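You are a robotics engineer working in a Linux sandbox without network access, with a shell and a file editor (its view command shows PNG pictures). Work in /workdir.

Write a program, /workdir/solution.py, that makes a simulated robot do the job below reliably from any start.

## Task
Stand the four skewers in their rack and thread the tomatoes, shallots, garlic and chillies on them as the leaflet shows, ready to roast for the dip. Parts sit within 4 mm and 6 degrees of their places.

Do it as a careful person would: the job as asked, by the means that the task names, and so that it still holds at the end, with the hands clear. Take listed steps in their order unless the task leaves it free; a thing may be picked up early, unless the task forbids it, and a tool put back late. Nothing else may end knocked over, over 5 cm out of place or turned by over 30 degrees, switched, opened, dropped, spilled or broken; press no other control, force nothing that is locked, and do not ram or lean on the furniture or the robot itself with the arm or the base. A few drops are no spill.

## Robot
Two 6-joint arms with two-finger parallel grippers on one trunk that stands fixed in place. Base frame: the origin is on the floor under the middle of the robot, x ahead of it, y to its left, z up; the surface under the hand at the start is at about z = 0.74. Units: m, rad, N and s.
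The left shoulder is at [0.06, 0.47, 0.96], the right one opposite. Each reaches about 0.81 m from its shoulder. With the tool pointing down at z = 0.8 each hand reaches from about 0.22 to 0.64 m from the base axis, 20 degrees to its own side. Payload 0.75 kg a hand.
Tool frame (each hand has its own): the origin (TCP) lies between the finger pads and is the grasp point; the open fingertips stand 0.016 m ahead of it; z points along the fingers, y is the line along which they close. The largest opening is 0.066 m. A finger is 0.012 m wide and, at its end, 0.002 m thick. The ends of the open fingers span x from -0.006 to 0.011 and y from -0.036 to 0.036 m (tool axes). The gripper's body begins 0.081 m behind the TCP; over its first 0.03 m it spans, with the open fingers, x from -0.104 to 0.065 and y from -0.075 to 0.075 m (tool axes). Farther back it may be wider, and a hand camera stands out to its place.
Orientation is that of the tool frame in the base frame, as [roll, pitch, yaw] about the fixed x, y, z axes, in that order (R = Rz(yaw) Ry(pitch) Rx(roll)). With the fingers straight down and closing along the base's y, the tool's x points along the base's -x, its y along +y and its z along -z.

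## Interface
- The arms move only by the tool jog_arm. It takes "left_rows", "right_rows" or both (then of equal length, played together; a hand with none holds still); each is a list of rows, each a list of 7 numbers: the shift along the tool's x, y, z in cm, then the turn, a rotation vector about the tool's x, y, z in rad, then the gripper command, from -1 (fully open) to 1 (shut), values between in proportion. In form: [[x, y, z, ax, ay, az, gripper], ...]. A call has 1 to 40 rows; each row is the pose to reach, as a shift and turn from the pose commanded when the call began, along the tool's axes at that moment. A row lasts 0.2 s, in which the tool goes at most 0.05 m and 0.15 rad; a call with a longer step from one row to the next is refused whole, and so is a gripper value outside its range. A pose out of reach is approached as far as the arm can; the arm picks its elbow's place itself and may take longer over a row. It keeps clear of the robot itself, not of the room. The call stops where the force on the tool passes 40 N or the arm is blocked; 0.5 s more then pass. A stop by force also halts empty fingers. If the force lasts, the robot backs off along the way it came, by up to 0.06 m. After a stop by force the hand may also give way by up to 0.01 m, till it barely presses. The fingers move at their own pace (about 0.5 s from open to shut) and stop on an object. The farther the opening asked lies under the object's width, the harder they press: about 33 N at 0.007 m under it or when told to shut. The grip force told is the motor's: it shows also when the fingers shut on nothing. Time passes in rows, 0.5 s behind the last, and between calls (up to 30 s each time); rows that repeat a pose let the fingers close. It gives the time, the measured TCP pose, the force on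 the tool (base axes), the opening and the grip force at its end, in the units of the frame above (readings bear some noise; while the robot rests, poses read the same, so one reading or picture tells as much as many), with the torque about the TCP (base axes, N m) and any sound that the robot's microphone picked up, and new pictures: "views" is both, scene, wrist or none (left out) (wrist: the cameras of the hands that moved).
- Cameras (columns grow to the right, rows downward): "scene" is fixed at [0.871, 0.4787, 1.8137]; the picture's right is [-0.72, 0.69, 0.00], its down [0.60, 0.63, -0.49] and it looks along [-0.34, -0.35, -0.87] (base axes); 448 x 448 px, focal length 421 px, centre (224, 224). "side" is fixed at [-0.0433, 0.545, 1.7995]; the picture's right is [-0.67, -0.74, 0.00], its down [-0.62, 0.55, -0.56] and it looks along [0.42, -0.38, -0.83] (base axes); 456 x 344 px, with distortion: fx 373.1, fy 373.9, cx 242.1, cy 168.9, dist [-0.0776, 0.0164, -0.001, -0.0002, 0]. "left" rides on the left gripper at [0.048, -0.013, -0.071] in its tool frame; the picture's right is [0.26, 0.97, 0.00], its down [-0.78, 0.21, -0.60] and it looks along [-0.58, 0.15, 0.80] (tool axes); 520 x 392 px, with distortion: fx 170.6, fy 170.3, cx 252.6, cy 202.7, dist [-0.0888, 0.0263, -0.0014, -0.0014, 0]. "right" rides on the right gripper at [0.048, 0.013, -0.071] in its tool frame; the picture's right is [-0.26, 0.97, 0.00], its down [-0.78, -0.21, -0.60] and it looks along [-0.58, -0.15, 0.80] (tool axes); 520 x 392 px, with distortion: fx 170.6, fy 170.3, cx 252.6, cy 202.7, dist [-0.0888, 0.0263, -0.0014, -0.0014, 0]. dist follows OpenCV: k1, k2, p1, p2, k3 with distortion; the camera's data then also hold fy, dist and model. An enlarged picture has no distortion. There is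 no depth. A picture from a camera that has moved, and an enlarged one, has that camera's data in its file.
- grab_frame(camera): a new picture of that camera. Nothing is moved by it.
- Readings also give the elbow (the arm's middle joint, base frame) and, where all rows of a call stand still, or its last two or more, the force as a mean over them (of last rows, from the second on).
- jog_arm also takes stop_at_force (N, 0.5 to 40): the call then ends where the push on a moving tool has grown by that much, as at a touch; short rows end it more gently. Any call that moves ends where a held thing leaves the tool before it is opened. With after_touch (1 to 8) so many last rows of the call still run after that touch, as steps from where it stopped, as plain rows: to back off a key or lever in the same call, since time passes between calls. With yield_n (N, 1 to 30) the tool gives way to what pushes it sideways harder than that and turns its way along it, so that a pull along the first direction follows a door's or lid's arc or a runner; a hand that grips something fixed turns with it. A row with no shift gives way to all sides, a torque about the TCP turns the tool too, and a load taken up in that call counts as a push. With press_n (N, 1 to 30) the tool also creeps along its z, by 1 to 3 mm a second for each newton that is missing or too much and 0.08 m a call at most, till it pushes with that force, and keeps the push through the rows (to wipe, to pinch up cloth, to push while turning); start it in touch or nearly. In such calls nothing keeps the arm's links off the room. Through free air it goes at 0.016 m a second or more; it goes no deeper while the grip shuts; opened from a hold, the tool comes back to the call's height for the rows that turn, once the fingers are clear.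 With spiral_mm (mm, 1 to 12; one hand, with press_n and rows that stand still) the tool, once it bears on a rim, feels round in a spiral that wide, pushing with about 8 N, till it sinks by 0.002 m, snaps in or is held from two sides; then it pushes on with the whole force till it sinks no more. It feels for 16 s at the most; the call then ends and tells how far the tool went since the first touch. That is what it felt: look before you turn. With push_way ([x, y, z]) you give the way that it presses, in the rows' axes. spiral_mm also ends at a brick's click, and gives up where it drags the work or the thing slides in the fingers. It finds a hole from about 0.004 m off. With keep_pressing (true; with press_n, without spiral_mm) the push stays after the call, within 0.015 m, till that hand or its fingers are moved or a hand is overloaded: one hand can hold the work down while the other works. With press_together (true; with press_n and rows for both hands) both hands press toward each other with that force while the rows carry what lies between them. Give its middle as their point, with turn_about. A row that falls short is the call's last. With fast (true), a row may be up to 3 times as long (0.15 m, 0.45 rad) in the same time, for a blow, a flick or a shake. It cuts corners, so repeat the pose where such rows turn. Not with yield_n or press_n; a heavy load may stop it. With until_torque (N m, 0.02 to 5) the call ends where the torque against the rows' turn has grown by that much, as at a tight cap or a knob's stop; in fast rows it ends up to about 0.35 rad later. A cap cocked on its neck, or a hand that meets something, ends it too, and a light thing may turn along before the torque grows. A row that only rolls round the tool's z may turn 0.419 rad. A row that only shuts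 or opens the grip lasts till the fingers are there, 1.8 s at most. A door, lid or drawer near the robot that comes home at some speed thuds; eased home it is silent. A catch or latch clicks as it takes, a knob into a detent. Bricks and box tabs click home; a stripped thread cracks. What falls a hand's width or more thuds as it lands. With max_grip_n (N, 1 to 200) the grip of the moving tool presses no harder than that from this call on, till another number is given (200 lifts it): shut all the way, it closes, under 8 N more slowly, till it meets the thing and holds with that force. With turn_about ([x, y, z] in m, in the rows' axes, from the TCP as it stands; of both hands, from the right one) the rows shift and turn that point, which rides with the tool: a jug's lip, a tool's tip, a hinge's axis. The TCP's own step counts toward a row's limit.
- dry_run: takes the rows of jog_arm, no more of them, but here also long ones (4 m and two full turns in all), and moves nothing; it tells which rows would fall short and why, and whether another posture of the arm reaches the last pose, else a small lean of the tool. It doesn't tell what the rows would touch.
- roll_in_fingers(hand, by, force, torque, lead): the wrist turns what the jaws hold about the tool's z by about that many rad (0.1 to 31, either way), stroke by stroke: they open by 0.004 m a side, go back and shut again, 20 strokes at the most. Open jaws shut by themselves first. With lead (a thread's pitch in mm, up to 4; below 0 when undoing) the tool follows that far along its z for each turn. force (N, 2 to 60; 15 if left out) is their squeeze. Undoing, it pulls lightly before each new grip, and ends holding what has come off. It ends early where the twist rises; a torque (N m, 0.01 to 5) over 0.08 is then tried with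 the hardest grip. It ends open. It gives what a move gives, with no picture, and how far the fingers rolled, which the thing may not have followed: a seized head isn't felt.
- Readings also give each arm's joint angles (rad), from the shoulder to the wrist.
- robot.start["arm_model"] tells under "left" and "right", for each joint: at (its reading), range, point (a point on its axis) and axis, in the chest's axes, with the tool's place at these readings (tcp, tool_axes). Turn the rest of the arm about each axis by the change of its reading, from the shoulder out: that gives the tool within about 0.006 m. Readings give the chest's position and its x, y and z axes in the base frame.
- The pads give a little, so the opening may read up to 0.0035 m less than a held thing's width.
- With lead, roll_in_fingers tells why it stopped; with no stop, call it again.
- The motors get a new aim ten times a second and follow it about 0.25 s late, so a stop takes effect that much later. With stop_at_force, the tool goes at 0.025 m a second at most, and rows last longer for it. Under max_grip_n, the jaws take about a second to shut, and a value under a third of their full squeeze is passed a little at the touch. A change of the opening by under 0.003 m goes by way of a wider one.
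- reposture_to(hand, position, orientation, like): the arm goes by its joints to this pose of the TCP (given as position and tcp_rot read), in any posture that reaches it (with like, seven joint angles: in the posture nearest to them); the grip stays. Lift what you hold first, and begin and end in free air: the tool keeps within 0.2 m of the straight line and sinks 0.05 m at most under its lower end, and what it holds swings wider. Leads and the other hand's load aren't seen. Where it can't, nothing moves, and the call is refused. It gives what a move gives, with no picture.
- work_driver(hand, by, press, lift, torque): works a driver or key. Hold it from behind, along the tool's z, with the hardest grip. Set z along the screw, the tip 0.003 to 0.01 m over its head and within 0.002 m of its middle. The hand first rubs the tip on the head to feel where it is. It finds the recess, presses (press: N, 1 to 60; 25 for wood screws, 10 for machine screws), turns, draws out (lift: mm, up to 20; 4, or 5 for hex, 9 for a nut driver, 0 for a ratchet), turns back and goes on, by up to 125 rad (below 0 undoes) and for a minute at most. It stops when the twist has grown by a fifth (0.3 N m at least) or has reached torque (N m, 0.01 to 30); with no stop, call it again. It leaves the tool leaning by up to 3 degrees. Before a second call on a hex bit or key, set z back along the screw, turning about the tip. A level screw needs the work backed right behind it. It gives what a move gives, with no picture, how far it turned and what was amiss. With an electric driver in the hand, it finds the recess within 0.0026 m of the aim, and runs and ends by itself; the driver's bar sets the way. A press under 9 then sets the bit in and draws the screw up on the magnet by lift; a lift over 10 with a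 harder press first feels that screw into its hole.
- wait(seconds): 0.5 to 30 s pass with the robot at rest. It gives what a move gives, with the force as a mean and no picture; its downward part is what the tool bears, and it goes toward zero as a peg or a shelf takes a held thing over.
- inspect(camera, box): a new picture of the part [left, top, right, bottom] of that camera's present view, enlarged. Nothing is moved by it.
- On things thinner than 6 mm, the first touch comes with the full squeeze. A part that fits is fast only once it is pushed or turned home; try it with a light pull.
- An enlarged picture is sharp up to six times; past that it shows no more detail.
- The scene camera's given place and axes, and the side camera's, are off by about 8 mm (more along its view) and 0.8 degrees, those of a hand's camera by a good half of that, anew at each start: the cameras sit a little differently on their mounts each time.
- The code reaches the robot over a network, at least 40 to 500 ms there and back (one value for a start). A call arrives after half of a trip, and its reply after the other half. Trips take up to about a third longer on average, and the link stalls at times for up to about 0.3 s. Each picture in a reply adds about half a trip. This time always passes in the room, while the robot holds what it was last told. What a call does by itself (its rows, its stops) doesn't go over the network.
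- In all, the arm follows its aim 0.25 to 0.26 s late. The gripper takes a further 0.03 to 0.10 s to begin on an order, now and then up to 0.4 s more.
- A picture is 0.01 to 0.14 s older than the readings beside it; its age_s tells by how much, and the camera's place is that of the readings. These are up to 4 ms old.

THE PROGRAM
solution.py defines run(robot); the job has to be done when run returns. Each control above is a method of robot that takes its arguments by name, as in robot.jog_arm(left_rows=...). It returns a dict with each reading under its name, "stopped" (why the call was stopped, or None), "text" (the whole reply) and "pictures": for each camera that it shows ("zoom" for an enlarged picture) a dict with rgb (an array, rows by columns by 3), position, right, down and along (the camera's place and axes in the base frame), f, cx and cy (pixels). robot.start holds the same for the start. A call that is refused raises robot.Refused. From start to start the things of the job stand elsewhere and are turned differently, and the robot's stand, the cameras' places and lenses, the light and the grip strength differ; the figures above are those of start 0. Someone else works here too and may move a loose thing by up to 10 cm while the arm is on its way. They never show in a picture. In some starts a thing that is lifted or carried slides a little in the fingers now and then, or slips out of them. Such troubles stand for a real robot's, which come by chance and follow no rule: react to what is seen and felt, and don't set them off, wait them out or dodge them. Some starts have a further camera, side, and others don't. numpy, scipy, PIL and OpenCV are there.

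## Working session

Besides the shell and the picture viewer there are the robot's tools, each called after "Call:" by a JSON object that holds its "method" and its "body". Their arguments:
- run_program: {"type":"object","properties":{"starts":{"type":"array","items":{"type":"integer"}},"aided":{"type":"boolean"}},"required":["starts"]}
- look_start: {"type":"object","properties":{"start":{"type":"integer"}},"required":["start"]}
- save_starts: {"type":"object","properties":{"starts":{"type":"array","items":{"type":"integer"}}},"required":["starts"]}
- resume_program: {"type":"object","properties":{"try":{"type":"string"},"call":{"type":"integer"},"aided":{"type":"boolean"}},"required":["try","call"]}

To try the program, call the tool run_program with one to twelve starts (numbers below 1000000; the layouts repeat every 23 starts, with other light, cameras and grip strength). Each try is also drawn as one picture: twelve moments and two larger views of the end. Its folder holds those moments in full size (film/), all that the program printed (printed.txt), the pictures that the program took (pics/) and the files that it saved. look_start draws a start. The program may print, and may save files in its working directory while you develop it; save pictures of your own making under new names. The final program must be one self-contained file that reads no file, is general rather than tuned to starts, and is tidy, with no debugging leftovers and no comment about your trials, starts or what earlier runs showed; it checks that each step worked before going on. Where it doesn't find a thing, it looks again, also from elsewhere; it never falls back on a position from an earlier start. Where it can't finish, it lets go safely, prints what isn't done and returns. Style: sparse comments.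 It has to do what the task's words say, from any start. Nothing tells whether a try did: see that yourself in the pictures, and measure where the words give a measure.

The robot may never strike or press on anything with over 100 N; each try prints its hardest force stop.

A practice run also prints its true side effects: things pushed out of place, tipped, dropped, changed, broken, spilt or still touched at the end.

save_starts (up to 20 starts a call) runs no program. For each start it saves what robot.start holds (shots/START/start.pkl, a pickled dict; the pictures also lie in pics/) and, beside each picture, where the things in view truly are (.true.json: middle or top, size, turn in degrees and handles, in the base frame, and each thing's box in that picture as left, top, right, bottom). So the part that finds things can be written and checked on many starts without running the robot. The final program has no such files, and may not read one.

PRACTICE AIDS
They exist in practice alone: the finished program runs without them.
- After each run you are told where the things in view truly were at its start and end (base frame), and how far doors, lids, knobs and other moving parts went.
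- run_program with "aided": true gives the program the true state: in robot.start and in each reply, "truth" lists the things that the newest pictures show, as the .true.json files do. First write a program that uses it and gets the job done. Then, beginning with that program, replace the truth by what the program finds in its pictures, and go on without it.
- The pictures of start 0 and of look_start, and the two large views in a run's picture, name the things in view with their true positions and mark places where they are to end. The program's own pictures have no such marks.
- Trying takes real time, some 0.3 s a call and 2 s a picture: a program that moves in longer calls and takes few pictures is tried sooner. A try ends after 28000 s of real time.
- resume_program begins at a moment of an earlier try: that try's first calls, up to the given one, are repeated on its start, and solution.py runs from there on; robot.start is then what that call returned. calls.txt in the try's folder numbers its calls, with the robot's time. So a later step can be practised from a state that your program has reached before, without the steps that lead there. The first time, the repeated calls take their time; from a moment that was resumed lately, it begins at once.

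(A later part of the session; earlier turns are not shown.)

```bash
cd /workdir && ls && wc -l parts/*.py && cat parts/10_kin.py parts/20_arm.py
```

```text
dev
parts
pics
runs
shots
solution.py
start0
tmp
tools
  102 parts/10_kin.py
  177 parts/20_arm.py
  265 parts/30_vision.py
   48 parts/40_models.py
   16 parts/41_shapes.py
   22 parts/42_fixtures.py
  150 parts/50_calib.py
  101 parts/55_layout.py
  111 parts/60_scene.py
  251 parts/70_plan.py
  351 parts/80_job.py
 1594 total
from collections import namedtuple
from copy import copy
from functools import cached_property

import cv2
import numpy as np
from scipy.optimize import least_squares, linear_sum_assignment
from scipy.spatial import ConvexHull
from scipy.spatial.transform import Rotation

rad = np.radians
UP = np.array([0.0, 0.0, 1.0])
Pose = namedtuple('Pose', 'point axes')


class Trouble(Exception):
    """A step did not work out."""


def norm(v):
    return np.linalg.norm(v, axis=-1)


def unit(v):
    return v / norm(v)[..., None]


def wrap(angle, period=2 * np.pi):
    return (angle + period / 2) % period - period / 2


def heading(angle):
    return np.stack([np.cos(angle), np.sin(angle), np.zeros_like(angle)], -1)


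def rot(axis, angle):
    angle = np.asarray(angle, float)
    i, j = (axis + 1) % 3, (axis + 2) % 3
    m = np.zeros(angle.shape + (3, 3))
    m[..., axis, axis] = 1
    m[..., i, i] = m[..., j, j] = np.cos(angle)
    m[..., j, i] = np.sin(angle)
    m[..., i, j] = -np.sin(angle)
    return m


def expm(vector):
    return Rotation.from_rotvec(vector).as_matrix()


def logm(matrix):
    return Rotation.from_matrix(matrix).as_rotvec()


def yaw_of(axes):
    return np.arctan2(axes[1, 0] - axes[0, 1], axes[0, 0] + axes[1, 1])


def tool_axes(azimuth, tilt, lean=0.0):
    """Fingers down, tipped towards the azimuth by tilt and across it by lean."""
    return rot(2, azimuth) @ rot(0, lean) @ rot(1, np.pi - np.asarray(tilt))


def carry(frame, pose):
    """A pose given in a frame, in that frame's parent."""
    return Pose(frame[0] + (frame[1] @ pose[0][..., None])[..., 0], frame[1] @ pose[1])


def invert(pose):
    back = np.swapaxes(pose[1], -1, -2)
    return Pose(-(back @ pose[0][..., None])[..., 0], back)


def lifted(pose, height):
    return Pose(pose[0] + np.asarray(height)[..., None] * UP, pose[1])


# Arm kinematics, from the shoulder.
UPPER_ARM, FOREARM, HAND, BEND = 0.3059, 0.300, 0.1997, 0.1963
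JOINT_MIN = np.array([-3.04, -1.80, 0.24, -3.04, 0.03, -3.04])
JOINT_MAX = np.array([3.04, 1.218, 3.09, 3.04, 2.19, 3.04])
JOINT_SPARE = np.array([0.1, 0.04, 0.45, 0.1, 0.2, 0.1])


def forward(q):
    waist = rot(2, q[..., 0])
    fore = waist @ rot(1, q[..., 1] + q[..., 2])
    axes = fore @ rot(2, q[..., 3]) @ rot(1, q[..., 4]) @ rot(2, q[..., 5])
    upper = waist @ rot(1, q[..., 1] + BEND)
    return upper[..., 2] * UPPER_ARM + fore[..., 2] * FOREARM + axes[..., 2] * HAND, axes


def inverse(point, axes):
    wrist = point - HAND * axes[..., 2]
    waist = np.arctan2(wrist[..., 1], wrist[..., 0])
    cosine = (norm(wrist) ** 2 - UPPER_ARM ** 2 - FOREARM ** 2) / (2 * UPPER_ARM * FOREARM)
    elbow = np.arccos(np.clip(cosine, -1, 1))
    upper = np.arctan2(norm(wrist[..., :2]), wrist[..., 2]) - np.arctan2(
        FOREARM * np.sin(elbow), UPPER_ARM + FOREARM * np.cos(elbow))
    m = np.swapaxes(rot(2, waist) @ rot(1, upper + elbow), -1, -2) @ axes
    return np.stack([waist, upper - BEND, elbow + BEND, np.arctan2(m[..., 1, 2], m[..., 0, 2]),
                     np.arccos(np.clip(m[..., 2, 2], -1, 1)), np.arctan2(m[..., 2, 1], -m[..., 2, 0])], -1)


# Joint friction and sag, in rad at a typical load.
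FRICTION = np.array([3.0, 17.0, 8.0, 3.0, 3.8, 3.5]) / 1000
SAG = np.array([0.0, -21.5, -7.0, 0.0, 0.0, 0.0]) / 1000
WIDEST = 0.0661
FINGERTIP = np.array([0.009, 0.0, 0.0146])


def joint_loads(q):
    elbow = UPPER_ARM * np.sin(q[..., 1] + BEND)
    fore = FOREARM * np.sin(q[..., 1] + q[..., 2])
    tip = norm(forward(q)[0][..., :2])
    loads = np.ones(q.shape)
    loads[..., 1] = (2.5 * elbow + 1.5 * fore + tip) / 1.225
    loads[..., 2] = (1.5 * fore + tip - elbow) / 0.75
    return loads


class Arm:
    """One arm. Poses are true ones: its errors are learnt by calibrate()."""

    def __init__(self, robot, side):
        self.robot, self.side = robot, side
        start = robot.start
        self.base = np.array(start['arm_model'][side]['point'][1]) + start['chest position']
        self.errors = np.zeros(15)
        self.white = np.zeros(2)
        self.lag_error = np.zeros((2, 6))
        self.opening = WIDEST
        self.load = self.hold = None
        self.read(start)
        self.sent = self.q.copy()
        picture = start['pictures'][side]
        point, axes = forward(self.q)
        self.mount = axes.T @ (picture['position'] - point - self.base), axes.T @ picture_axes(picture)

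    def read(self, reply):
        self.reply = reply
        axes = Rotation.from_euler('xyz', reply[self.side + '_tcp_rot']).as_matrix()
        self.q = inverse(np.array(reply[self.side + '_position']) - self.base, axes)
        self.width = reply[self.side + '_grip_width']
        self.holds(self.load, self.hold)

    def holds(self, thing, hold):
        self.load, self.hold = thing, hold
        if thing:
            thing.pose = carry(self.pose(), hold)

    def pose(self, q=None):
        point, axes = forward((self.q if q is None else q) + self.errors[:6])
        return Pose(point + self.base + self.errors[6:9], axes)

    def joints(self, point, axes):
        return inverse(point - self.base - self.errors[6:9], axes) - self.errors[:6]

    def eye(self):
        """The camera's place and axes in the tool frame."""
        return self.mount[0] + self.errors[9:12], expm(self.errors[12:]) @ self.mount[1]

    def spare(self, point, axes):
        """How far the pose lies inside the joint ranges; 1 is comfortable, 0 the limit."""
        q = self.joints(point, axes)
        return (np.minimum(q - JOINT_MIN, JOINT_MAX - q) / JOINT_SPARE).min(-1)

    def resync(self):
        point, axes = forward(self.q + SAG * joint_loads(self.q))
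        self.sent = inverse(point, axes)
        self.read(self.robot.reposture_to(
            hand=self.side, position=(point + self.base).tolist(),
            orientation=Rotation.from_matrix(axes).as_euler('xyz').tolist(),
            like=list(self.reply[self.side + '_joint angles'])))

    def send(self, aims, **options):
        """Plays joint aims as rows; returns why it was stopped, or None."""
        path = [self.sent]
        for aim in np.clip(aims, JOINT_MIN, JOINT_MAX):
            (a, b), (first, second) = forward(np.array([path[-1], aim]))
            count = int(max(norm(b - a) / 0.042, norm(logm(first.T @ second)) / 0.135)) + 1
            path.extend(np.linspace(path[-1], aim, count + 1)[1:])
        grip = float(np.clip(1 - 2 * self.opening / WIDEST, -1, 1))
        for k in range(0, len(path) - 1, 40):
            part = np.array(path[k:k + 41])
            points, axes = forward(part)
            rows = np.c_[100 * (points[1:] - points[0]) @ axes[0], logm(axes[0].T @ axes[1:]),
                         np.full(len(part) - 1, grip)]
            self.read(self.robot.jog_arm(**{self.side + '_rows': rows.tolist()}, **options))
            self.sent = part[-1]
            if self.reply['stopped']:
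                self.sent = self.q.copy()
                return self.reply['stopped']
        return None

    def follow(self, path, **options):
        """Moves along joint readings, leading each joint by its friction."""
        path = np.vstack([self.q, path])
        way = np.zeros(path.shape)
        for k in range(1, len(path)):
            ahead = path[min(k + 1, len(path) - 1)] - path[k - 1]
            way[k] = np.clip(way[k - 1] + ahead / 0.0015, -1, 1)
        loads = joint_loads(path)
        lead = loads * SAG + np.abs(loads) * FRICTION * way
        learnt = np.maximum(way, 0) * self.lag_error[1] + np.maximum(-way, 0) * self.lag_error[0]
        aims = path + lead + learnt
        stopped = self.send(aims[[*range(1, len(path)), -1]], **options)
        if not stopped:
            moved = (np.abs(way[-1]) == 1) & (way[-1] * (self.q - path[0]) > 0.001)
            for joint in np.flatnonzero(moved):
                seen = np.clip(self.sent[joint] - self.q[joint] - lead[-1, joint], -0.012, 0.012)
                row = self.lag_error[int(way[-1, joint] > 0)]
                row[joint] += 0.4 * (seen - row[joint])
        return stopped

    def line(self, point, axes, step=0.03, start=None):
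        """Joint path along a straight line."""
        start, start_axes = start or self.pose()
        turn = logm(start_axes.T @ axes)
        count = int(max(norm(point - start) / step, norm(turn) / 0.1)) + 1
        t = np.linspace(0, 1, count + 1)[1:, None]
        return self.joints(start + t * (point - start), start_axes @ expm(t * turn))

    def move(self, point, axes, step=0.03, **options):
        return self.follow(self.line(point, axes, step), **options)

    def settle(self, pose, tolerance, height, tip=np.zeros(3), tries=6):
        """Corrects until tip, a point on the tool, is that near its place, across and in height."""
        def misses(q):
            point, axes = self.pose(q)
            gap = (pose.point + pose.axes @ tip - point - axes @ tip) / [tolerance, tolerance, height]
            return np.r_[gap, logm(pose.axes @ axes.T) / 0.025]

        def size(miss):
            return max(norm(miss[:2]), abs(miss[2]), norm(miss[3:]))

        for attempt in range(tries):
            miss = misses(self.q)
            if size(miss) < 1:
                return True
            slopes = np.array([miss - misses(self.q + 1e-5 * e) for e in np.eye(6)]).T / 1e-5
            # The shoulder and the elbow stick the most, so they are used last.
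            for joints in ([0, 3, 4, 5], [0, 2, 3, 4, 5], [0, 1, 2, 3, 4, 5]):
                step = np.zeros(6)
                system = np.r_[slopes[:, joints] * [[3], [3], [1], [1], [1], [1]], 10 * np.eye(len(joints))]
                step[joints] = np.linalg.lstsq(system, np.r_[miss * [3, 3, 1, 1, 1, 1], step[joints]], rcond=None)[0]
                if size(miss - slopes @ step) < 0.7:
                    break
            if self.move(*pose, step=0.012) if norm(miss[:3] * [tolerance, tolerance, height]) > 0.012 else self.follow([self.q + step]):
                return False
        return size(misses(self.q)) < 1

    def lower(self, pose, step=0.008):
        """Goes down to a pose, the last bit in short moves so as not to overshoot."""
        for share in (0.004, 0, 0):
            gap = self.pose().point[2] - pose.point[2]
            if gap > share + 0.0012 and self.move(*lifted(pose, share), step=step):
                break
        return self.pose().point[2] - pose.point[2]

    def rest(self, rows=1, **options):
        """Holds still with no push on the joints, so that they don't creep."""
        return self.send([self.q + SAG * joint_loads(self.q)] * rows, **options)

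    def set_opening(self, opening, **options):
        self.opening = opening
        return self.send([self.sent] * (3 if opening else 6), **options)

    def look(self, point=None, span=0.1):
        """A picture; with a point, enlarged to show that span around it."""
        if point is None:
            return View(self, self.robot.grab_frame(camera=self.side)['pictures'][self.side])
        whole = View(self, self.robot.start['pictures'][self.side], self.q)
        ring = whole.project(point + span / 2 * heading(np.arange(8) * np.pi / 4) @ whole.axes.T)
        low, high = ring.min(0), ring.max(0)
        half = whole.size / 2 * np.clip(((high - low) / whole.size).max(), 1 / 6, 1)
        middle = np.clip((low + high) / 2, half, whole.size - half)
        box = np.round(np.r_[middle - half, middle + half]).astype(int).tolist()
        return View(self, self.robot.inspect(camera=self.side, box=box)['pictures']['zoom'])
```

```bash
cd /workdir && cat parts/80_job.py
```

```text
# x, y, z, azimuth, tilt, lean
SURVEY = {
    'left': [(0.33, 0.42, 1.05, 0, 5, 0), (0.42, 0.55, 0.98, 25, 15, 15), (0.56, 0.47, 0.97, -20, 5, -15),
             (0.58, 0.30, 0.99, 20, 0, 0), (0.46, 0.30, 0.90, -75, 20, 0), (0.36, 0.28, 0.92, 40, 25, -10),
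             (0.30, 0.16, 1.0, -10, -5, 20), (0.40, 0.06, 1.0, -60, 0, 0), (0.55, 0.12, 1.02, -25, 25, -15),
             (0.47, 0.17, 0.97, 70, 0, -15), (0.30, 0.03, 1.05, -100, 15, 0), (0.36, 0.2, 1.1, -30, 10, 0)],
    'right': [(0.33, -0.42, 1.05, 0, 5, 0), (0.42, -0.55, 1.0, 30, 15, -15), (0.56, -0.42, 1.02, 20, 5, 15),
              (0.56, -0.25, 1.03, 70, 10, 0), (0.36, -0.28, 1.0, -10, 15, 15), (0.30, -0.16, 1.0, 10, -5, -20),
              (0.40, -0.06, 1.0, 70, 0, 0), (0.52, -0.05, 1.02, 45, 30, 15), (0.33, 0.04, 0.97, 100, 20, 0),
              (0.42, 0.10, 1.0, 60, 35, -10), (0.28, 0.0, 0.93, 20, 15, 20), (0.36, -0.1, 1.1, 40, 15, 0)]}


def survey_pose(x, y, z, *angles):
    return Pose(np.array([x, y, z]), tool_axes(*rad(angles)))


def parking(arm):
    return Pose(np.array([0.25, arm.base[1], 1.08]), tool_axes(0.0, 0.0))


def difference(first, second):
    return norm(first[0] - second[0]), norm(logm(first[1].T @ second[1]))


class Job:
    def __init__(self, robot):
        self.arms = [Arm(robot, side) for side in ('left', 'right')]
        self.scene = self.active = None

    # Moving about

    def travel(self, arm, pose, opening=None):
        if self.active not in (None, arm):
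            self.park(self.active)
        self.active = arm
        if opening is not None:
            arm.opening = min(opening, WIDEST)
        if self.scene:
            path = route(self.scene, arm, pose, max(arm.opening, arm.width))
        else:
            path = np.linspace(arm.q, arm.joints(*pose), 4)[1:]
        stopped = arm.follow(path)
        if stopped:
            raise Trouble('the %s arm met something: %s' % (arm.side, stopped))

    def park(self, arm):
        self.travel(arm, parking(arm))
        self.active = None

    # Looking

    def survey(self):
        for arm in self.arms:
            arm.resync()
        self.park(self.arms[1])
        views, tips = {}, {}
        for arm in self.arms:
            views[arm], close = [], []
            for k, pose in enumerate(SURVEY[arm.side]):
                self.travel(arm, survey_pose(*pose))
                views[arm].append(arm.look())
                if k % 3 == 0:
                    close.append(arm.look(carry(arm.pose(), (FINGERTIP, np.eye(3))).point, 0.08))
            arm.white, tips[arm] = grey_point(views[arm]), fingertips(close)
        groups, axes = calibrate(self.arms, views, tips)
        places = adjust(self.arms, groups, tips)
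        scene = Scene(sum(views.values(), []))
        kinds = [group[0].kind for group in groups]
        heights = [scene.resting_height(kind, place) for kind, place in zip(kinds, places)]
        places = adjust(self.arms, groups, tips, heights)
        scene.things += [Thing(kind, place, rot(2, yaw_of(a))) for kind, place, a in zip(kinds, places, axes)]
        self.scene = scene
        note('survey', [kinds.count(k) for k in KINDS], [len(t) for t in tips.values()])  # dev
        LOG.append(('cal', [a.errors.copy() for a in self.arms], [(t.kind.name, t.pose) for t in scene.things], scene.rack))  # dev

    def spot_rack(self, view):
        """Measures the rack where it was; whatever stands on it goes with it."""
        scene = self.scene
        old = upright(scene.rack)
        view = view.without([t.body() for t in scene.things if t.socket is not None or t is view.arm.load])
        result = fit([view], [RACK_PLATE], *old, [0.005, 0.005, 0.0005, 0.002, 0.002, 0.05])
        if result.score > 0.6:
            result = fit([view], [RACK_PLATE] + RACK_RINGS, *result[:2], [0.001, 0.001, 0.0005, 0.002, 0.002, 0.005], 2)
        trace('rack', result, old)  # dev
        if result.score < 0.55 or result.count < 30:
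            return False
        self.shift_rack(Place(result.point, yaw_of(result.axes)))
        return True

    def shift_rack(self, place):
        scene = self.scene
        place = Place(place.point * [1, 1, 0] + TABLE * UP, scene.rack.yaw + wrap(place.yaw - scene.rack.yaw, np.pi))
        motion = carry(upright(place), invert(upright(scene.rack)))
        for thing in scene.things:
            if thing.socket is not None:
                thing.pose = carry(motion, thing.pose)
        scene.rack = place

    def spot(self, arm, thing, sigma=0.003):
        """Measures a loose thing from close by."""
        kind = thing.kind
        if kind is SKEWER:
            view = arm.look(thing.point + 0.07 * UP, 0.16)
            result = fit([view], kind.parts, *thing.pose, [sigma, sigma, 0.0007, 0.015, 0.015, 1e-4])
        else:
            view = arm.look(thing.point, 2 * kind.reach + 0.035)
            height = self.scene.resting_height(kind, thing.point)
            point = thing.point * [1, 1, 0] + height * UP if height else thing.point
            loose = [0.0005, 0.01, 0.01] if height else [0.002, 0.1, 0.1]
            result = fit_piece([view], kind, point, None, [sigma, sigma, *loose, 1e-4])
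            result = fit([view], kind.parts, *result[:2], [0.001, 0.001, *loose, 0.1 if kind.period else 1e-4], 2)
        trace('spot ' + kind.name, result, thing.pose)  # dev
        if result.score < 0.6 or result.count < 25:
            return False
        thing.pose = Pose(*result[:2])
        return True

    def spot_load(self, arm):
        """Measures how the load sits in the fingers."""
        kind = arm.load.kind
        if kind is SKEWER:
            view, sigma = arm.look(arm.load.point + 0.04 * UP, 0.13), [0.002, 0.0005, 0.002, 0.01, 0.05, 0.01]
        else:
            view, sigma = arm.look(arm.load.point, 2 * kind.reach + 0.03), [0.0012, 0.0007, 0.0012, 0.04, 0.06, 0.04]
        result = fit([view.in_tool()], kind.parts, *arm.hold, sigma, pivot=kind.grip * UP)
        trace('load ' + kind.name, result, arm.hold)  # dev
        if result.score < 0.55 or result.count < 15:
            return False
        arm.holds(arm.load, Pose(*result[:2]))
        return True

    def find_again(self, arm, thing):
        """Looks round for a vegetable that is not where it was."""
        known = [t for t in self.scene.things if t is not thing and t.kind is not SKEWER]
        view = arm.look()
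        seen = [ground(s) for s in sightings(view, [thing.kind])
                if all(norm(np.cross((t.point - view.point) @ view.axes, s.ray)) > 0.012 for t in known)]
        if not seen:
            raise Trouble('lost a ' + thing.kind.name)
        thing.pose = Pose(min(seen, key=lambda point: norm(point - thing.point)), thing.pose.axes)
        self.spot(arm, thing, 0.005)

    def spot_skewer(self, arm, skewer):
        """Measures the bare part of a skewer that stands in the rack."""
        view = arm.look(skewer.point + 0.115 * UP, 0.13)
        bodies = [t.body() for t in self.scene.stack(skewer.socket)[1:]]
        if arm.load:
            bodies.append(moved(arm.load.kind.points, carry(arm.pose(), arm.hold)))
        result = fit([view.without(bodies)], SKEWER.parts[1:], *skewer.pose, [0.001, 0.001, 0.0005, 0.015, 0.015, 1e-4])
        trace('skewer', result, skewer.pose)  # dev
        if result.score < 0.55 or result.count < 10:
            return False
        skewer.pose = Pose(*result[:2])
        return True

    # Handling

    def take(self, arm, thing, index, opening):
        kind, planned = thing.kind, thing.pose
        grips = grips_of(kind)
        above = lifted(carry(upright((thing.point, yaw_of(planned.axes))), pick_from(grips.pose, index)), HOVER)
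        self.travel(arm, above, opening + 0.02)
        if not self.spot(arm, thing):
            self.find_again(arm, thing)
            return False
        turn = wrap(yaw_of(thing.pose.axes) - yaw_of(planned.axes), kind.period or 1e-9)
        if norm(thing.point - planned.point) > 0.006 or abs(turn) > rad(12):
            return False
        thing.pose = Pose(thing.point, thing.pose.axes @ rot(2, yaw_of(planned.axes) + turn - yaw_of(thing.pose.axes)))
        pose = carry(upright((thing.point, yaw_of(thing.pose.axes))), pick_from(grips.pose, index))
        arm.opening = min(opening, WIDEST)
        arm.move(*lifted(pose, kind.half + 0.015))
        arm.settle(lifted(pose, kind.half + 0.015), 0.002, 0.006, tries=3)
        left = arm.lower(pose)
        arm.set_opening(0, max_grip_n=kind.squeeze)
        hold = carry(invert(arm.pose()), thing.pose)
        note('  shut', left * 1000, arm.width * 1000, grips.width[index] * 1000, (arm.pose().point - pose.point) * 1000)  # dev
        arm.holds(thing, Pose(hold.point - [0, (hold.point + kind.grip * hold.axes[:, 2])[1], 0], hold.axes))
        thing.socket = None
        arm.move(*lifted(arm.pose(), HOVER), step=0.012)
        if not self.spot_load(arm):
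            note('no hold?')  # dev
        return True

    def release(self, arm, lift):
        arm.rest()
        arm.holds(None, None)
        arm.set_opening(min(arm.width + 0.014, WIDEST))
        arm.move(*lifted(arm.pose(), lift), step=0.015)

    def tool_for(self, arm, point, yaw):
        return carry(upright((point, yaw)), invert(arm.hold))

    def easiest_yaw(self, arm, goal):
        yaws = goal_yaws(arm.load.kind, goal)
        costs = goal_effort(self.scene, arm, arm.load, goal, self.tool_for(arm, goal.point, yaws), arm.width)
        return yaws[costs.argmin()], costs.min()

    def lay_down(self, arm, goal):
        thing = arm.load
        self.travel(arm, lifted(self.tool_for(arm, goal.point, goal.yaw), HOVER))
        self.spot_load(arm)
        pose = self.tool_for(arm, goal.point, goal.yaw)
        arm.lower(pose)
        self.release(arm, HOVER)
        self.spot(arm, thing)

    def socket_goal(self, socket):
        return Goal(self.scene.sockets()[socket], 0.0, HOVER, None)

    def stand_skewer(self, arm, socket):
        skewer = arm.load
        yaw, cost = self.easiest_yaw(arm, self.socket_goal(socket))
        self.travel(arm, lifted(self.tool_for(arm, self.socket_goal(socket).point, yaw), HOVER))
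        self.spot_rack(arm.look())
        self.spot_load(arm)
        pose = self.tool_for(arm, self.socket_goal(socket).point, yaw)
        ok = arm.settle(lifted(pose, SOCKET_TOP - SEAT + 0.008), 0.0012, 0.005, arm.hold.point)
        arm.look(self.socket_goal(socket).point + 0.035 * UP, 0.08)  # dev
        arm.move(*lifted(arm.pose(), -0.018), step=0.006)
        note('  entered', cost, ok, (skewer.point - self.socket_goal(socket).point) * 1000)  # dev
        arm.lower(pose)
        note('  stood', (skewer.point - self.socket_goal(socket).point) * 1000)  # dev
        self.release(arm, HOVER)
        skewer.socket, skewer.pose = socket, Pose(self.socket_goal(socket).point, np.eye(3))
        self.spot_skewer(arm, skewer)

    def skewer_goal(self, kind, socket):
        skewer, *pieces = self.scene.stack(socket)
        below = SKEWER.guard + sum(2 * piece.kind.half for piece in pieces)
        point = skewer.point + (below + kind.half) * skewer.pose.axes[:, 2]
        return Goal(point, tip_heading(self.scene.rack.yaw), SKEWER.length + 0.014 - below, skewer)

    def thread(self, arm, socket):
        piece, kind = arm.load, arm.load.kind
        goal = self.skewer_goal(kind, socket)
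        skewer = goal.skewer
        yaw, cost = self.easiest_yaw(arm, goal)
        self.travel(arm, lifted(self.tool_for(arm, goal.point, yaw), goal.lift))
        self.spot_rack(arm.look())
        self.spot_load(arm)
        self.spot_skewer(arm, skewer)
        goal = self.skewer_goal(kind, socket)
        if kind.period:
            yaw += wrap(goal.yaw - yaw, kind.period)
        tip = skewer.point + SKEWER.length * skewer.pose.axes[:, 2]
        mouth = arm.hold.point - kind.half * arm.hold.axes[:, 2]
        ok = arm.settle(self.tool_for(arm, tip + (kind.half + 0.008) * UP, yaw), 0.0012, 0.004, mouth)
        arm.look(tip, 0.07)  # dev
        arm.move(*lifted(arm.pose(), tip[2] - 0.003 - piece.point[2]), step=0.005)
        note('  entered', cost, ok, (piece.point - tip) * 1000)  # dev
        self.spot_load(arm)
        pose = self.tool_for(arm, goal.point, yaw)
        short = shortfall(goal, pose)
        pose = lifted(pose, short)
        arm.lower(pose)
        note('  down', short * 1000, (arm.pose().point - pose.point) * 1000, np.degrees(logm(arm.pose().axes @ pose.axes.T)))  # dev
        self.release(arm, max(goal.lift - short, 0.03))
        piece.socket, piece.pose = socket, upright((goal.point, yaw))
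        view = arm.look(piece.point, 2 * kind.reach + 0.035)
        result = fit([view], kind.parts, *piece.pose, [0.0012, 0.0012, 0.003, 0.03, 0.03, 0.1 if kind.period else 1e-4])
        trace('on ' + kind.name, result, piece.pose)  # dev

    def draw_rack(self, drag):
        scene, arm, grip = self.scene, drag.arm, drag.grip
        self.travel(arm, lifted(carry(upright(scene.rack), grip), HOVER + 0.02), 0.05)
        if not self.spot_rack(arm.look()) or norm(scene.rack.point - drag.way[0].point) > 0.01:
            return
        pose = carry(upright(scene.rack), grip)
        arm.move(*lifted(pose, 0.03))
        arm.settle(lifted(pose, 0.03), 0.002, 0.006, tries=3)
        arm.lower(pose)
        arm.set_opening(0, max_grip_n=200)
        note('  rack grip', arm.side, grip.point, arm.width * 1000)  # dev
        way = np.array([arm.joints(*carry(upright(place), grip)) for place in drag.way])
        arm.follow(np.linspace(way[:-1], way[1:], 3)[1:].swapaxes(0, 1).reshape(-1, 6))
        arm.follow([2 * way[-1] - arm.q])
        note('  drawn', (arm.pose().point - arm.pose(way[-1]).point) * 1000)  # dev
        self.shift_rack(drag.way[-1])
        arm.rest()
        arm.set_opening(0.05)
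        arm.move(*raised(arm, arm.pose(), 0.93))
        arm.set_opening(WIDEST)
        view = arm.look()
        if not self.spot_rack(view):
            self.shift_rack(find_rack([view]))
        note('  rack now', scene.rack.point, np.degrees(scene.rack.yaw))  # dev

    # The job

    def bring(self, thing, goal, finish, keep_off=()):
        for attempt in range(6):
            arm, index, opening, direct, cost = choose_grip(self.scene, self.arms, thing, goal and goal(), keep_off)
            note(thing.kind.name, thing.point, arm.side, np.degrees([AZIMUTH[index], TILT[index]]), direct, cost, arm.reply['clock'])  # dev
            if not self.take(arm, thing, index, opening):
                continue
            if direct:
                return finish(arm)
            self.lay_down(arm, choose_stop(self.scene, self.arms, arm, goal and goal(), keep_off))
            if not goal:
                return None
        raise Trouble('a %s could not be brought to its place' % thing.kind.name)

    def place_rack(self):
        for attempt in range(8):
            drag = choose_drag(self.scene, self.arms)
            if not drag:
                return
            note('rack', self.scene.rack.point, np.degrees(self.scene.rack.yaw), drag.way[-1].point, np.degrees(drag.way[-1].yaw), len(drag.blocking))  # dev
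            if drag.blocking:
                self.bring(drag.blocking[0], None, None, drag.way)
            else:
                self.draw_rack(drag)

    def next_pair(self, kind):
        """The loose thing and the free socket to do next."""
        scene = self.scene
        level = ([SKEWER, *KINDS]).index(kind)
        sockets = [k for k in range(len(SOCKETS)) if len(scene.stack(k)) == level]
        things = [t for t in scene.things if t.kind is kind and t.socket is None]
        if not sockets:
            return None
        if not things:
            raise Trouble('a %s is missing' % kind.name)
        if kind is SKEWER:
            sockets = [max(sockets, key=lambda k: norm(scene.sockets()[k] - self.arms[1].base))]
        goals = [self.socket_goal(k) if kind is SKEWER else self.skewer_goal(kind, k) for k in sockets]
        picks = np.array([[pick_effort(scene, arm, t)[0] for arm in self.arms] for t in things])
        puts = np.array([[put_effort(scene, arm, things[0], goal) for arm in self.arms] for goal in goals])
        costs = np.minimum((picks[:, None] + puts).min((2, 3)), np.minimum(picks.min((1, 2)), 99)[:, None] + 6)
        rows, columns = linear_sum_assignment(costs)
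        best = costs[rows, columns].argmin()
        return things[rows[best]], sockets[columns[best]]

    def run(self):
        self.survey()
        self.place_rack()
        for kind in (SKEWER, *KINDS):
            while pair := self.next_pair(kind):
                thing, socket = pair
                if kind is SKEWER:
                    self.bring(thing, lambda: self.socket_goal(socket), lambda arm: self.stand_skewer(arm, socket))
                else:
                    self.bring(thing, lambda: self.skewer_goal(kind, socket), lambda arm: self.thread(arm, socket))
        self.park(self.active)


def run(robot):
    Job(robot).run()
```

```bash
cd /workdir && cat parts/30_vision.py parts/40_models.py parts/41_shapes.py parts/42_fixtures.py
```

```text
def picture_axes(picture):
    u, _, v = np.linalg.svd(np.c_[picture['right'], picture['down'], picture['along']])
    return u @ v


def ramp(x, low, high):
    return np.clip((x - low) / (high - low), 0, 1)


def chroma(rgb, white):
    """Redness and yellowness against grey."""
    logs = np.log(rgb + 10)
    return logs[..., 0] - logs[..., 1] - white[0], logs[..., 1] - logs[..., 2] - white[1]


def is_red(a, b, light):
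    return ramp(a - np.maximum(b - 0.35, 0), 0.4, 0.75) * ramp(b, -0.13, -0.03)


def is_purple(a, b, light):
    return ramp(a, 0.2, 0.42) * ramp(b, -0.03, -0.12)


def is_cream(a, b, light):
    return ramp(b, 0.05, 0.12) * ramp(b, 0.4, 0.28) * ramp(a, 0.3, 0.2) * ramp(a, -0.03, 0.03)


def is_wood(a, b, light):
    return ramp(b, 0.22, 0.38) * ramp(a, 0.75, 0.55) * ramp(a, 0.0, 0.12)


def is_brown(a, b, light):
    return ramp(a, 0.28, 0.42) * ramp(b, 0.2, 0.35)


def is_grey(a, b, light):
    return ramp(np.hypot(a, b), 0.25, 0.1)


def is_darker(a, b, light):
    low, high = light.min(-1, keepdims=True), light.max(-1, keepdims=True)
    return ramp(light, high + 1, low) * is_grey(a, b, light)


BLADE = np.array([[9, 0, 15], [-3, 0, 15], [9, 2.5, 15], [-3, 2.5, 15],
                  [13, 4, -44], [-18, 4, -44], [16, 29, -33], [-13, 29, -33]]) / 1000
KNUCKLE = np.array([[x, y, z] for x in (22, -21)
                    for y, z in ((4, -44), (30, -38), (38, -42), (23, -75), (8, -75))]) / 1000


def fingers(width):
    return [(piece + [0, width / 2, 0]) * [1, side, 1] for side in (1, -1) for piece in (BLADE, KNUCKLE)]


class View:
    """A picture of a hand camera with its calibrated place."""

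    def __init__(self, arm, picture, q=None):
        self.arm, self.width = arm, arm.width
        self.rgb = picture['rgb']
        self.size = np.array(self.rgb.shape[1::-1])
        self.focal = np.array([picture['f'], picture.get('fy', picture['f'])])
        self.centre = np.array([picture['cx'], picture['cy']]) - 0.5
        self.dist = np.array(picture.get('dist', np.zeros(5)), float)
        if q is None:
            axes = picture_axes(picture) @ arm.mount[1].T
            q = inverse(picture['position'] - axes @ arm.mount[0] - arm.base, axes)
        self.q = q
        self.place()

    def place(self):
        self.tool = point, axes = self.arm.pose(self.q)
        eye, eye_axes = self.arm.eye()
        self.point, self.axes = point + axes @ eye, axes @ eye_axes
        self.__dict__.pop('hidden', None)

    @cached_property
    def smooth(self):
        return cv2.GaussianBlur(self.rgb.astype(np.float32), (0, 0), 0.6 if self.focal[0] < 300 else 1.0)

    @cached_property
    def hidden(self):
        """Mask of the fingers and the picture's border."""
        mask = self.shadow([self.tool[0] + piece @ self.tool[1].T for piece in fingers(self.width)])
        mask[:2] = mask[-2:] = mask[:, :2] = mask[:, -2:] = True
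        return mask

    def shadow(self, bodies):
        mask = np.zeros(self.size[::-1], np.uint8)
        for body in bodies:
            outline = self.project(silhouette(self, body, 100)[0])
            cv2.fillPoly(mask, [np.clip(outline, -3000, 3000).round().astype(np.int32)], 1)
        reach = 2 * int(self.focal[0] / 130 + 1) + 1
        return cv2.dilate(mask, np.ones((reach, reach), np.uint8)) > 0

    def without(self, bodies):
        """The same picture with these convex bodies masked as well."""
        view = copy(self)
        view.smooth, view.hidden = self.smooth, self.hidden | self.shadow(bodies)
        return view

    def in_tool(self):
        """The same picture with its place given in the tool frame."""
        view = self.without([])
        view.point, view.axes = self.arm.eye()
        return view

    def flat(self, points):
        local = (points - self.point) @ self.axes
        return np.clip(local[..., :2] / np.maximum(local[..., 2:], 0.002), -20, 20)

    def project(self, points):
        xy = self.flat(points)
        k1, k2, p1, p2, _ = self.dist
        r2 = np.minimum((xy ** 2).sum(-1, keepdims=True), 6)
        skew = 2 * xy.prod(-1, keepdims=True) * [p1, p2] + (r2 + 2 * xy ** 2) * [p2, p1]
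        return self.centre + self.focal * (xy * (1 + k1 * r2 + k2 * r2 ** 2) + skew)

    def rays(self, pixels):
        """Directions in the camera frame."""
        seen = ((np.asarray(pixels, float) - self.centre) / self.focal).reshape(-1, 1, 2)
        xy = cv2.undistortPointsIter(seen, np.eye(3), self.dist, None, None, (cv2.TERM_CRITERIA_COUNT, 25, 0))
        return unit(np.c_[xy[:, 0], np.ones(len(xy))])

    def at_height(self, rays, z):
        world = rays @ self.axes.T
        return self.point + world * ((z - self.point[2]) / np.minimum(world[..., 2], -1e-3))[..., None]

    def sees(self, points):
        pixels = np.clip(self.project(points).round(), 0, self.size - 1).astype(int)
        return ~self.hidden[pixels[..., 1], pixels[..., 0]]

    def sample(self, pixels):
        pixels = pixels.astype(np.float32)
        return cv2.remap(self.smooth, pixels[..., 0], pixels[..., 1], cv2.INTER_LINEAR,
                         borderMode=cv2.BORDER_REPLICATE)


def silhouette(view, points, count):
    """Points along the outline of a convex body, and the outline's direction there."""
    flat = view.flat(points)
    ring = cv2.convexHull(flat.astype(np.float32), returnPoints=False)[:, 0]
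    ring = np.r_[ring, ring[0]]
    length = np.r_[0, np.cumsum(norm(np.diff(flat[ring], axis=0)))]
    at = (np.arange(count) + 0.5) / count * length[-1]
    k = np.clip(np.searchsorted(length, at) - 1, 0, len(ring) - 2)
    t = ((at - length[k]) / (length[k + 1] - length[k] + 1e-12))[:, None]
    first, second = points[ring[k]], points[ring[k + 1]]
    near, far = (np.maximum((p - view.point) @ view.axes[:, 2:], 0.002) for p in (first, second))
    t = t * near / (t * near + (1 - t) * far)
    return first + t * (second - first), (second - first) / (norm(second - first)[:, None] + 1e-12)


def find_edges(view, pixels, normals, reach, colour):
    """Offsets and strengths of the likeliest edges across an outline."""
    inset = 2 if view.focal[0] < 300 else 3
    steps = np.arange(-reach - inset, reach + inset + 1)
    rgb = view.sample(pixels[:, None] + normals[:, None] * steps[:, None])
    light = rgb.mean(-1)
    channels = np.stack([light, 1.2 * (rgb[..., 0] - rgb[..., 1]), 1.8 * (rgb[..., 1] - rgb[..., 2])], -1)
    slope = norm(np.gradient(channels, axis=1))
    before, here, after = (slope[:, inset + k:len(steps) - inset + k] for k in (-1, 0, 1))
    contrast = here / (light[:, inset:-inset] + 25)
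    strength = contrast / (contrast + 0.02) * (here >= before) * (here > after)
    if colour:
        like = colour(*chroma(rgb, view.arm.white), light)
        strength *= (0.1 + 0.9 * like[:, :-2 * inset]) * (1 - 0.55 * like[:, 2 * inset:])
    offsets = steps[inset:-inset] + 0.5 * (before - after) / np.minimum(before + after - 2 * here, -1e-6)
    best = np.argsort(-strength, axis=1)[:, :5]
    return np.take_along_axis(offsets, best, 1), np.take_along_axis(strength, best, 1)


Part = namedtuple('Part', 'points colour count behind', defaults=[None])
Fit = namedtuple('Fit', 'point axes score count scores')


def measure(views, parts, point, axes, pivot, sigma):
    """Edges near a model's outline: their offsets in metres and how these change with the pose."""
    found = []
    for view in views:
        for number, part in enumerate(parts):
            points, along = silhouette(view, point + part.points @ axes.T, part.count)
            keep = view.sees(points)
            if part.behind is not None:
                cover = cv2.convexHull(view.flat(point + part.behind @ axes.T).astype(np.float32))
                keep &= [cv2.pointPolygonTest(cover, p, True) < -0.005 for p in view.flat(points).tolist()]
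            if keep.sum() < 2:
                continue
            points, along = points[keep], along[keep]
            pixels = view.project(points)
            flow = np.stack([view.project(points + 1e-5 * e) - pixels for e in np.eye(3)], -1) / 1e-5
            tangent = np.einsum('kij,kj->ki', flow, along)
            normals = tangent[:, ::-1] * [1, -1] / (norm(tangent)[:, None] + 1e-9)
            push = np.einsum('ki,kij->kj', normals, flow)
            pixel = 1 / (norm(push) + 1e-9)
            jacobian = np.c_[push, np.cross(points - point - axes @ pivot, push)] * pixel[:, None]
            reach = int(np.clip((2.5 * norm(jacobian * sigma) / pixel).max() + 3, 4, 90))
            offsets, strengths = find_edges(view, pixels, normals, reach, part.colour)
            found.append((jacobian, offsets * pixel[:, None], strengths, np.maximum(0.7 * pixel, 0.0003),
                          np.full(len(points), number)))
    return [np.concatenate(column) for column in zip(*found)]


def fit(views, parts, point, axes, sigma, rounds=3, pivot=np.zeros(3)):
    """Fits a model's outline to the pictures. sigma: how far it may be shifted, and turned about pivot."""
    sigma = np.asarray(sigma, float)
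    trials = np.random.default_rng(0).normal(size=(400, 6))
    trials[0] = 0
    total, search = np.zeros(6), sigma
    result = nothing = Fit(point, axes, 0.0, 0, np.zeros(len(parts)))
    for turn in range(rounds):
        edges = measure(views, parts, result.point, result.axes, pivot, search)
        if not edges or len(edges[0]) < 8:
            return nothing
        jacobian, offsets, strengths, noise, numbers = edges
        step, scale, loose = np.zeros(6), 1.0, norm(jacobian * search)
        for _ in range(3 if turn < rounds - 1 else 0):
            steps = step + trials * search * scale
            gaps = (steps @ jacobian.T)[..., None] - offsets
            width = (noise + 0.25 * scale * loose)[:, None]
            scores = (strengths / (1 + (gaps / width) ** 2)).max(-1).mean(-1)
            step = steps[np.argmax(scores - 0.004 * (((total + steps) / sigma) ** 2).sum(-1))]
            scale *= 0.4
        for widen in (2.5, 2, 1.5, 1, 1):
            gaps = offsets - (jacobian @ step)[:, None]
            match = strengths / (1 + (gaps / (widen * noise[:, None])) ** 2) ** 2
            pick = np.arange(len(gaps)), match.argmax(1)
            weight = match[pick] / noise ** 2
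            normal = (jacobian.T * weight) @ jacobian + np.diag(1 / sigma ** 2)
            step = np.linalg.solve(normal, (jacobian.T * weight) @ offsets[pick] - total / sigma ** 2)
        total += step
        good = (ramp(strengths, 0.1, 0.35) * (np.abs(gaps) < 1.5 * noise[:, None])).max(1)
        scores = np.bincount(numbers, good, len(parts)) / np.maximum(np.bincount(numbers, None, len(parts)), 1)
        turned = expm(step[3:]) @ result.axes
        result = Fit(result.point + step[:3] + (result.axes - turned) @ pivot, turned, good.mean(), len(good), scores)
        search = 0.3 * search
    return result


def blobs(view, colour):
    """Patches of a colour: direction, angular radius, length over width and yellowness of each."""
    a, b = chroma(view.smooth, view.arm.white)
    mask = ((colour(a, b, None) > 0.5) & (view.smooth.max(-1) > 45) & ~view.hidden).astype(np.uint8)
    mask = cv2.morphologyEx(mask, cv2.MORPH_CLOSE, np.ones((3, 3), np.uint8))
    edge = cv2.dilate(view.hidden.astype(np.uint8), np.ones((3, 3), np.uint8))
    found = []
    for outline in cv2.findContours(mask, cv2.RETR_EXTERNAL, cv2.CHAIN_APPROX_NONE)[0]:
        outline = outline[:, 0]
        if len(outline) < 10 or edge[outline[:, 1], outline[:, 0]].any():
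            continue
        rays = view.rays(outline)
        middle = unit(rays.mean(0))
        across = unit(np.cross(middle, [0, 1, 0]))
        plane = np.array([across, np.cross(middle, across)])
        flat = (rays @ plane.T / (rays @ middle)[:, None]).astype(np.float32)
        m = cv2.moments(cv2.convexHull(flat) * 1000)
        if m['m00'] < 1:
            continue
        low, high = np.linalg.eigvalsh([[m['mu20'], m['mu11']], [m['mu11'], m['mu02']]])
        ray = unit(middle + np.array([m['m10'], m['m01']]) / m['m00'] / 1000 @ plane)
        found.append((ray, np.sqrt(m['m00'] / np.pi) / 1000, np.sqrt(high / max(low, 1e-9)),
                      np.median(b[outline[:, 1], outline[:, 0]])))
    return found


TABLE = 0.740
PLATE = 0.005


def circle(radius, z, count=24):
    return radius * heading(np.arange(count) * 2 * np.pi / count) + z * UP


def globe(a, b, c, half):
    levels = np.linspace(-1, 1, 11) * np.arcsin(min(half / c, 1))
    return np.concatenate([circle(np.cos(t), np.sin(t), 28) * [a, b, c] for t in levels])


def loft(xs, ys, widths, heights, half):
    ring = circle(1, 0, 20)[:, [2, 0, 1]]
    points = np.concatenate([ring * [0, w, h] + [x, y, 0] for x, y, w, h in zip(xs, ys, widths, heights)])
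    return np.c_[points[:, :2], np.clip(points[:, 2], -half, half)]


def slab(length, width, low, high, corner=0.001):
    ring = circle(corner, 0, 16)
    ring = ring + np.sign(ring + [1e-9, 2e-9, 0]) * [length / 2 - corner, width / 2 - corner, 0]
    return np.r_[ring + low * UP, ring + high * UP]


def cylinder(radius, low, high):
    return np.r_[circle(radius, low), circle(radius, high)]


def lattice(*ranges):
    return np.stack(np.meshgrid(*ranges, indexing='ij'), -1).reshape(-1, len(ranges))


class Kind:
    """A vegetable, in mm from the middle of its hole. Its heading repeats after period;
    patch and slender bound its look from afar; slant is how far askew it may be gripped;
    beads (x, y, z, radius) stand for its bulk."""
    squeeze, grip = 12, 0.0

    def __init__(self, name, colour, period, patch, slender, slant, points, beads):
        self.name, self.colour, self.period, self.slant = name, colour, period, rad(slant)
        self.patch, self.slender = patch, slender
        self.points, self.beads = points / 1000, np.array(beads) / 1000
        self.half = self.points[:, 2].max()
        self.reach = norm(self.points[:, :2]).max()
        self.parts = [Part(self.points, colour, 60), Part(circle(0.0047, self.half), None, 20)]
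TOMATO = Kind('tomato', is_red, 0, (14.5, 22.5), (1, 1.3), np.inf, globe(20, 20, 19.7, 16.5), [[0, 0, 0, 20]])
SHALLOT = Kind('shallot', is_purple, np.pi, (9, 16), (1, 1.5), 120, globe(15.45, 14, 15.3, 13.5), [[0, 0, 0, 15.5]])
GARLIC = Kind('garlic', is_cream, 2 * np.pi, (7.5, 13.5), (1, 2.1), 20, loft(
    [-16.7, -15.3, -12.9, -9.8, -6.1, -2.1, 2.1, 6.2, 9.9, 13.0, 15.3, 16.7],
    [3.9, 3.3, 2.3, 1.4, 0.4, 0.1, -0.2, 0.5, 1.0, 2.0, 3.1, 3.8],
    [2.0, 4.4, 6.6, 8.3, 9.3, 10.1, 9.8, 8.9, 6.1, 4.0, 2.2, 0.9],
    [2.4, 5.1, 7.5, 9.8, 11.4, 12.5, 12.8, 10.4, 7.3, 4.8, 2.7, 1.2], 8.5),
    [[0, 0, 0, 10], [-8, 1, 0, 9], [7, 1, 0, 7.5], [13, 2.5, 0, 4]])
CHILLI = Kind('chilli', is_red, 2 * np.pi, (8, 15.5), (1.45, 4.6), 12, loft(
    [-27.3, -24.9, -21.0, -16.0, -9.7, -3.0, 4.0, 10.9, 17.0, 22.3, 26.2, 28.6],
    [3.4, 3.4, 2.5, 1.5, 0.5, 0.0, 0.0, 0.2, 1.1, 1.9, 2.8, 3.3],
    [1.8, 3.9, 5.5, 6.6, 7.4, 7.9, 7.9, 6.8, 4.9, 3.0, 1.5, 0.5],
    [3.9, 5.7, 7.6, 9.8, 11.3, 12.5, 13.0, 10.3, 6.6, 4.3, 2.0, 0.5], 8.0),
    [[0, 0, 0, 8], [-8, 0.5, 0, 8], [8, 0, 0, 7.5], [-16, 1.5, 0, 7], [16, 1, 0, 5.5], [-23, 3, 0, 5.5],
     [24, 2.5, 0, 4], [-31, 4.5, 0, 4], [-37, 7, 0, 3]])
KINDS = TOMATO, SHALLOT, GARLIC, CHILLI

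RACK_SIZE, TRAY_SIZE, HOLDER_SIZE, LEAFLET = np.array([[0.29, 0.09], [0.34, 0.26], [0.22, 0.036], [0.3, 0.42]])
RACK_RIM, TRAY_RIM, HOLDER_TOP, SOCKET_TOP, SEAT = 0.0105, 0.012, 0.024, 0.032, 0.008
SOCKETS = np.array([-1.5, -0.5, 0.5, 1.5])[:, None] * [0.07, 0, 0]
SLOTS = np.array([-1.5, -0.5, 0.5, 1.5])[:, None] * [0.06, 0, 0]
RACK_PLATE = Part(slab(*RACK_SIZE, 0.001, RACK_RIM), is_darker, 120)
RACK_RINGS = [Part(circle(radius, SOCKET_TOP) + socket, None, 24) for socket in SOCKETS for radius in (0.0145, 0.009)]


class Skewer:
    """The kind of the skewers, from the end of the handle."""
    name, period, slant, squeeze, half, reach = 'skewer', 0, np.inf, 200, 0.012, 0.012
    length, guard, grip = 0.162, 0.0505, 0.078
    points = cylinder(0.002, guard, length)
    beads = np.array([[0, 0, z, 0.0065] for z in (0.006, 0.018, 0.03)] + [[0, 0, 0.047, 0.012]]
                     + [[0, 0, z, 0.003] for z in np.linspace(0.063, 0.159, 13)])
    disc = cylinder(0.012, guard - 0.002, guard)
    parts = [Part(cylinder(0.0065, 0, guard - 0.003), is_brown, 40, disc), Part(disc, is_grey, 30),
             Part(np.r_[cylinder(0.002, guard + 0.004, length - 0.012), circle(0.0003, length)], None, 80)]


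SKEWER = Skewer()
```

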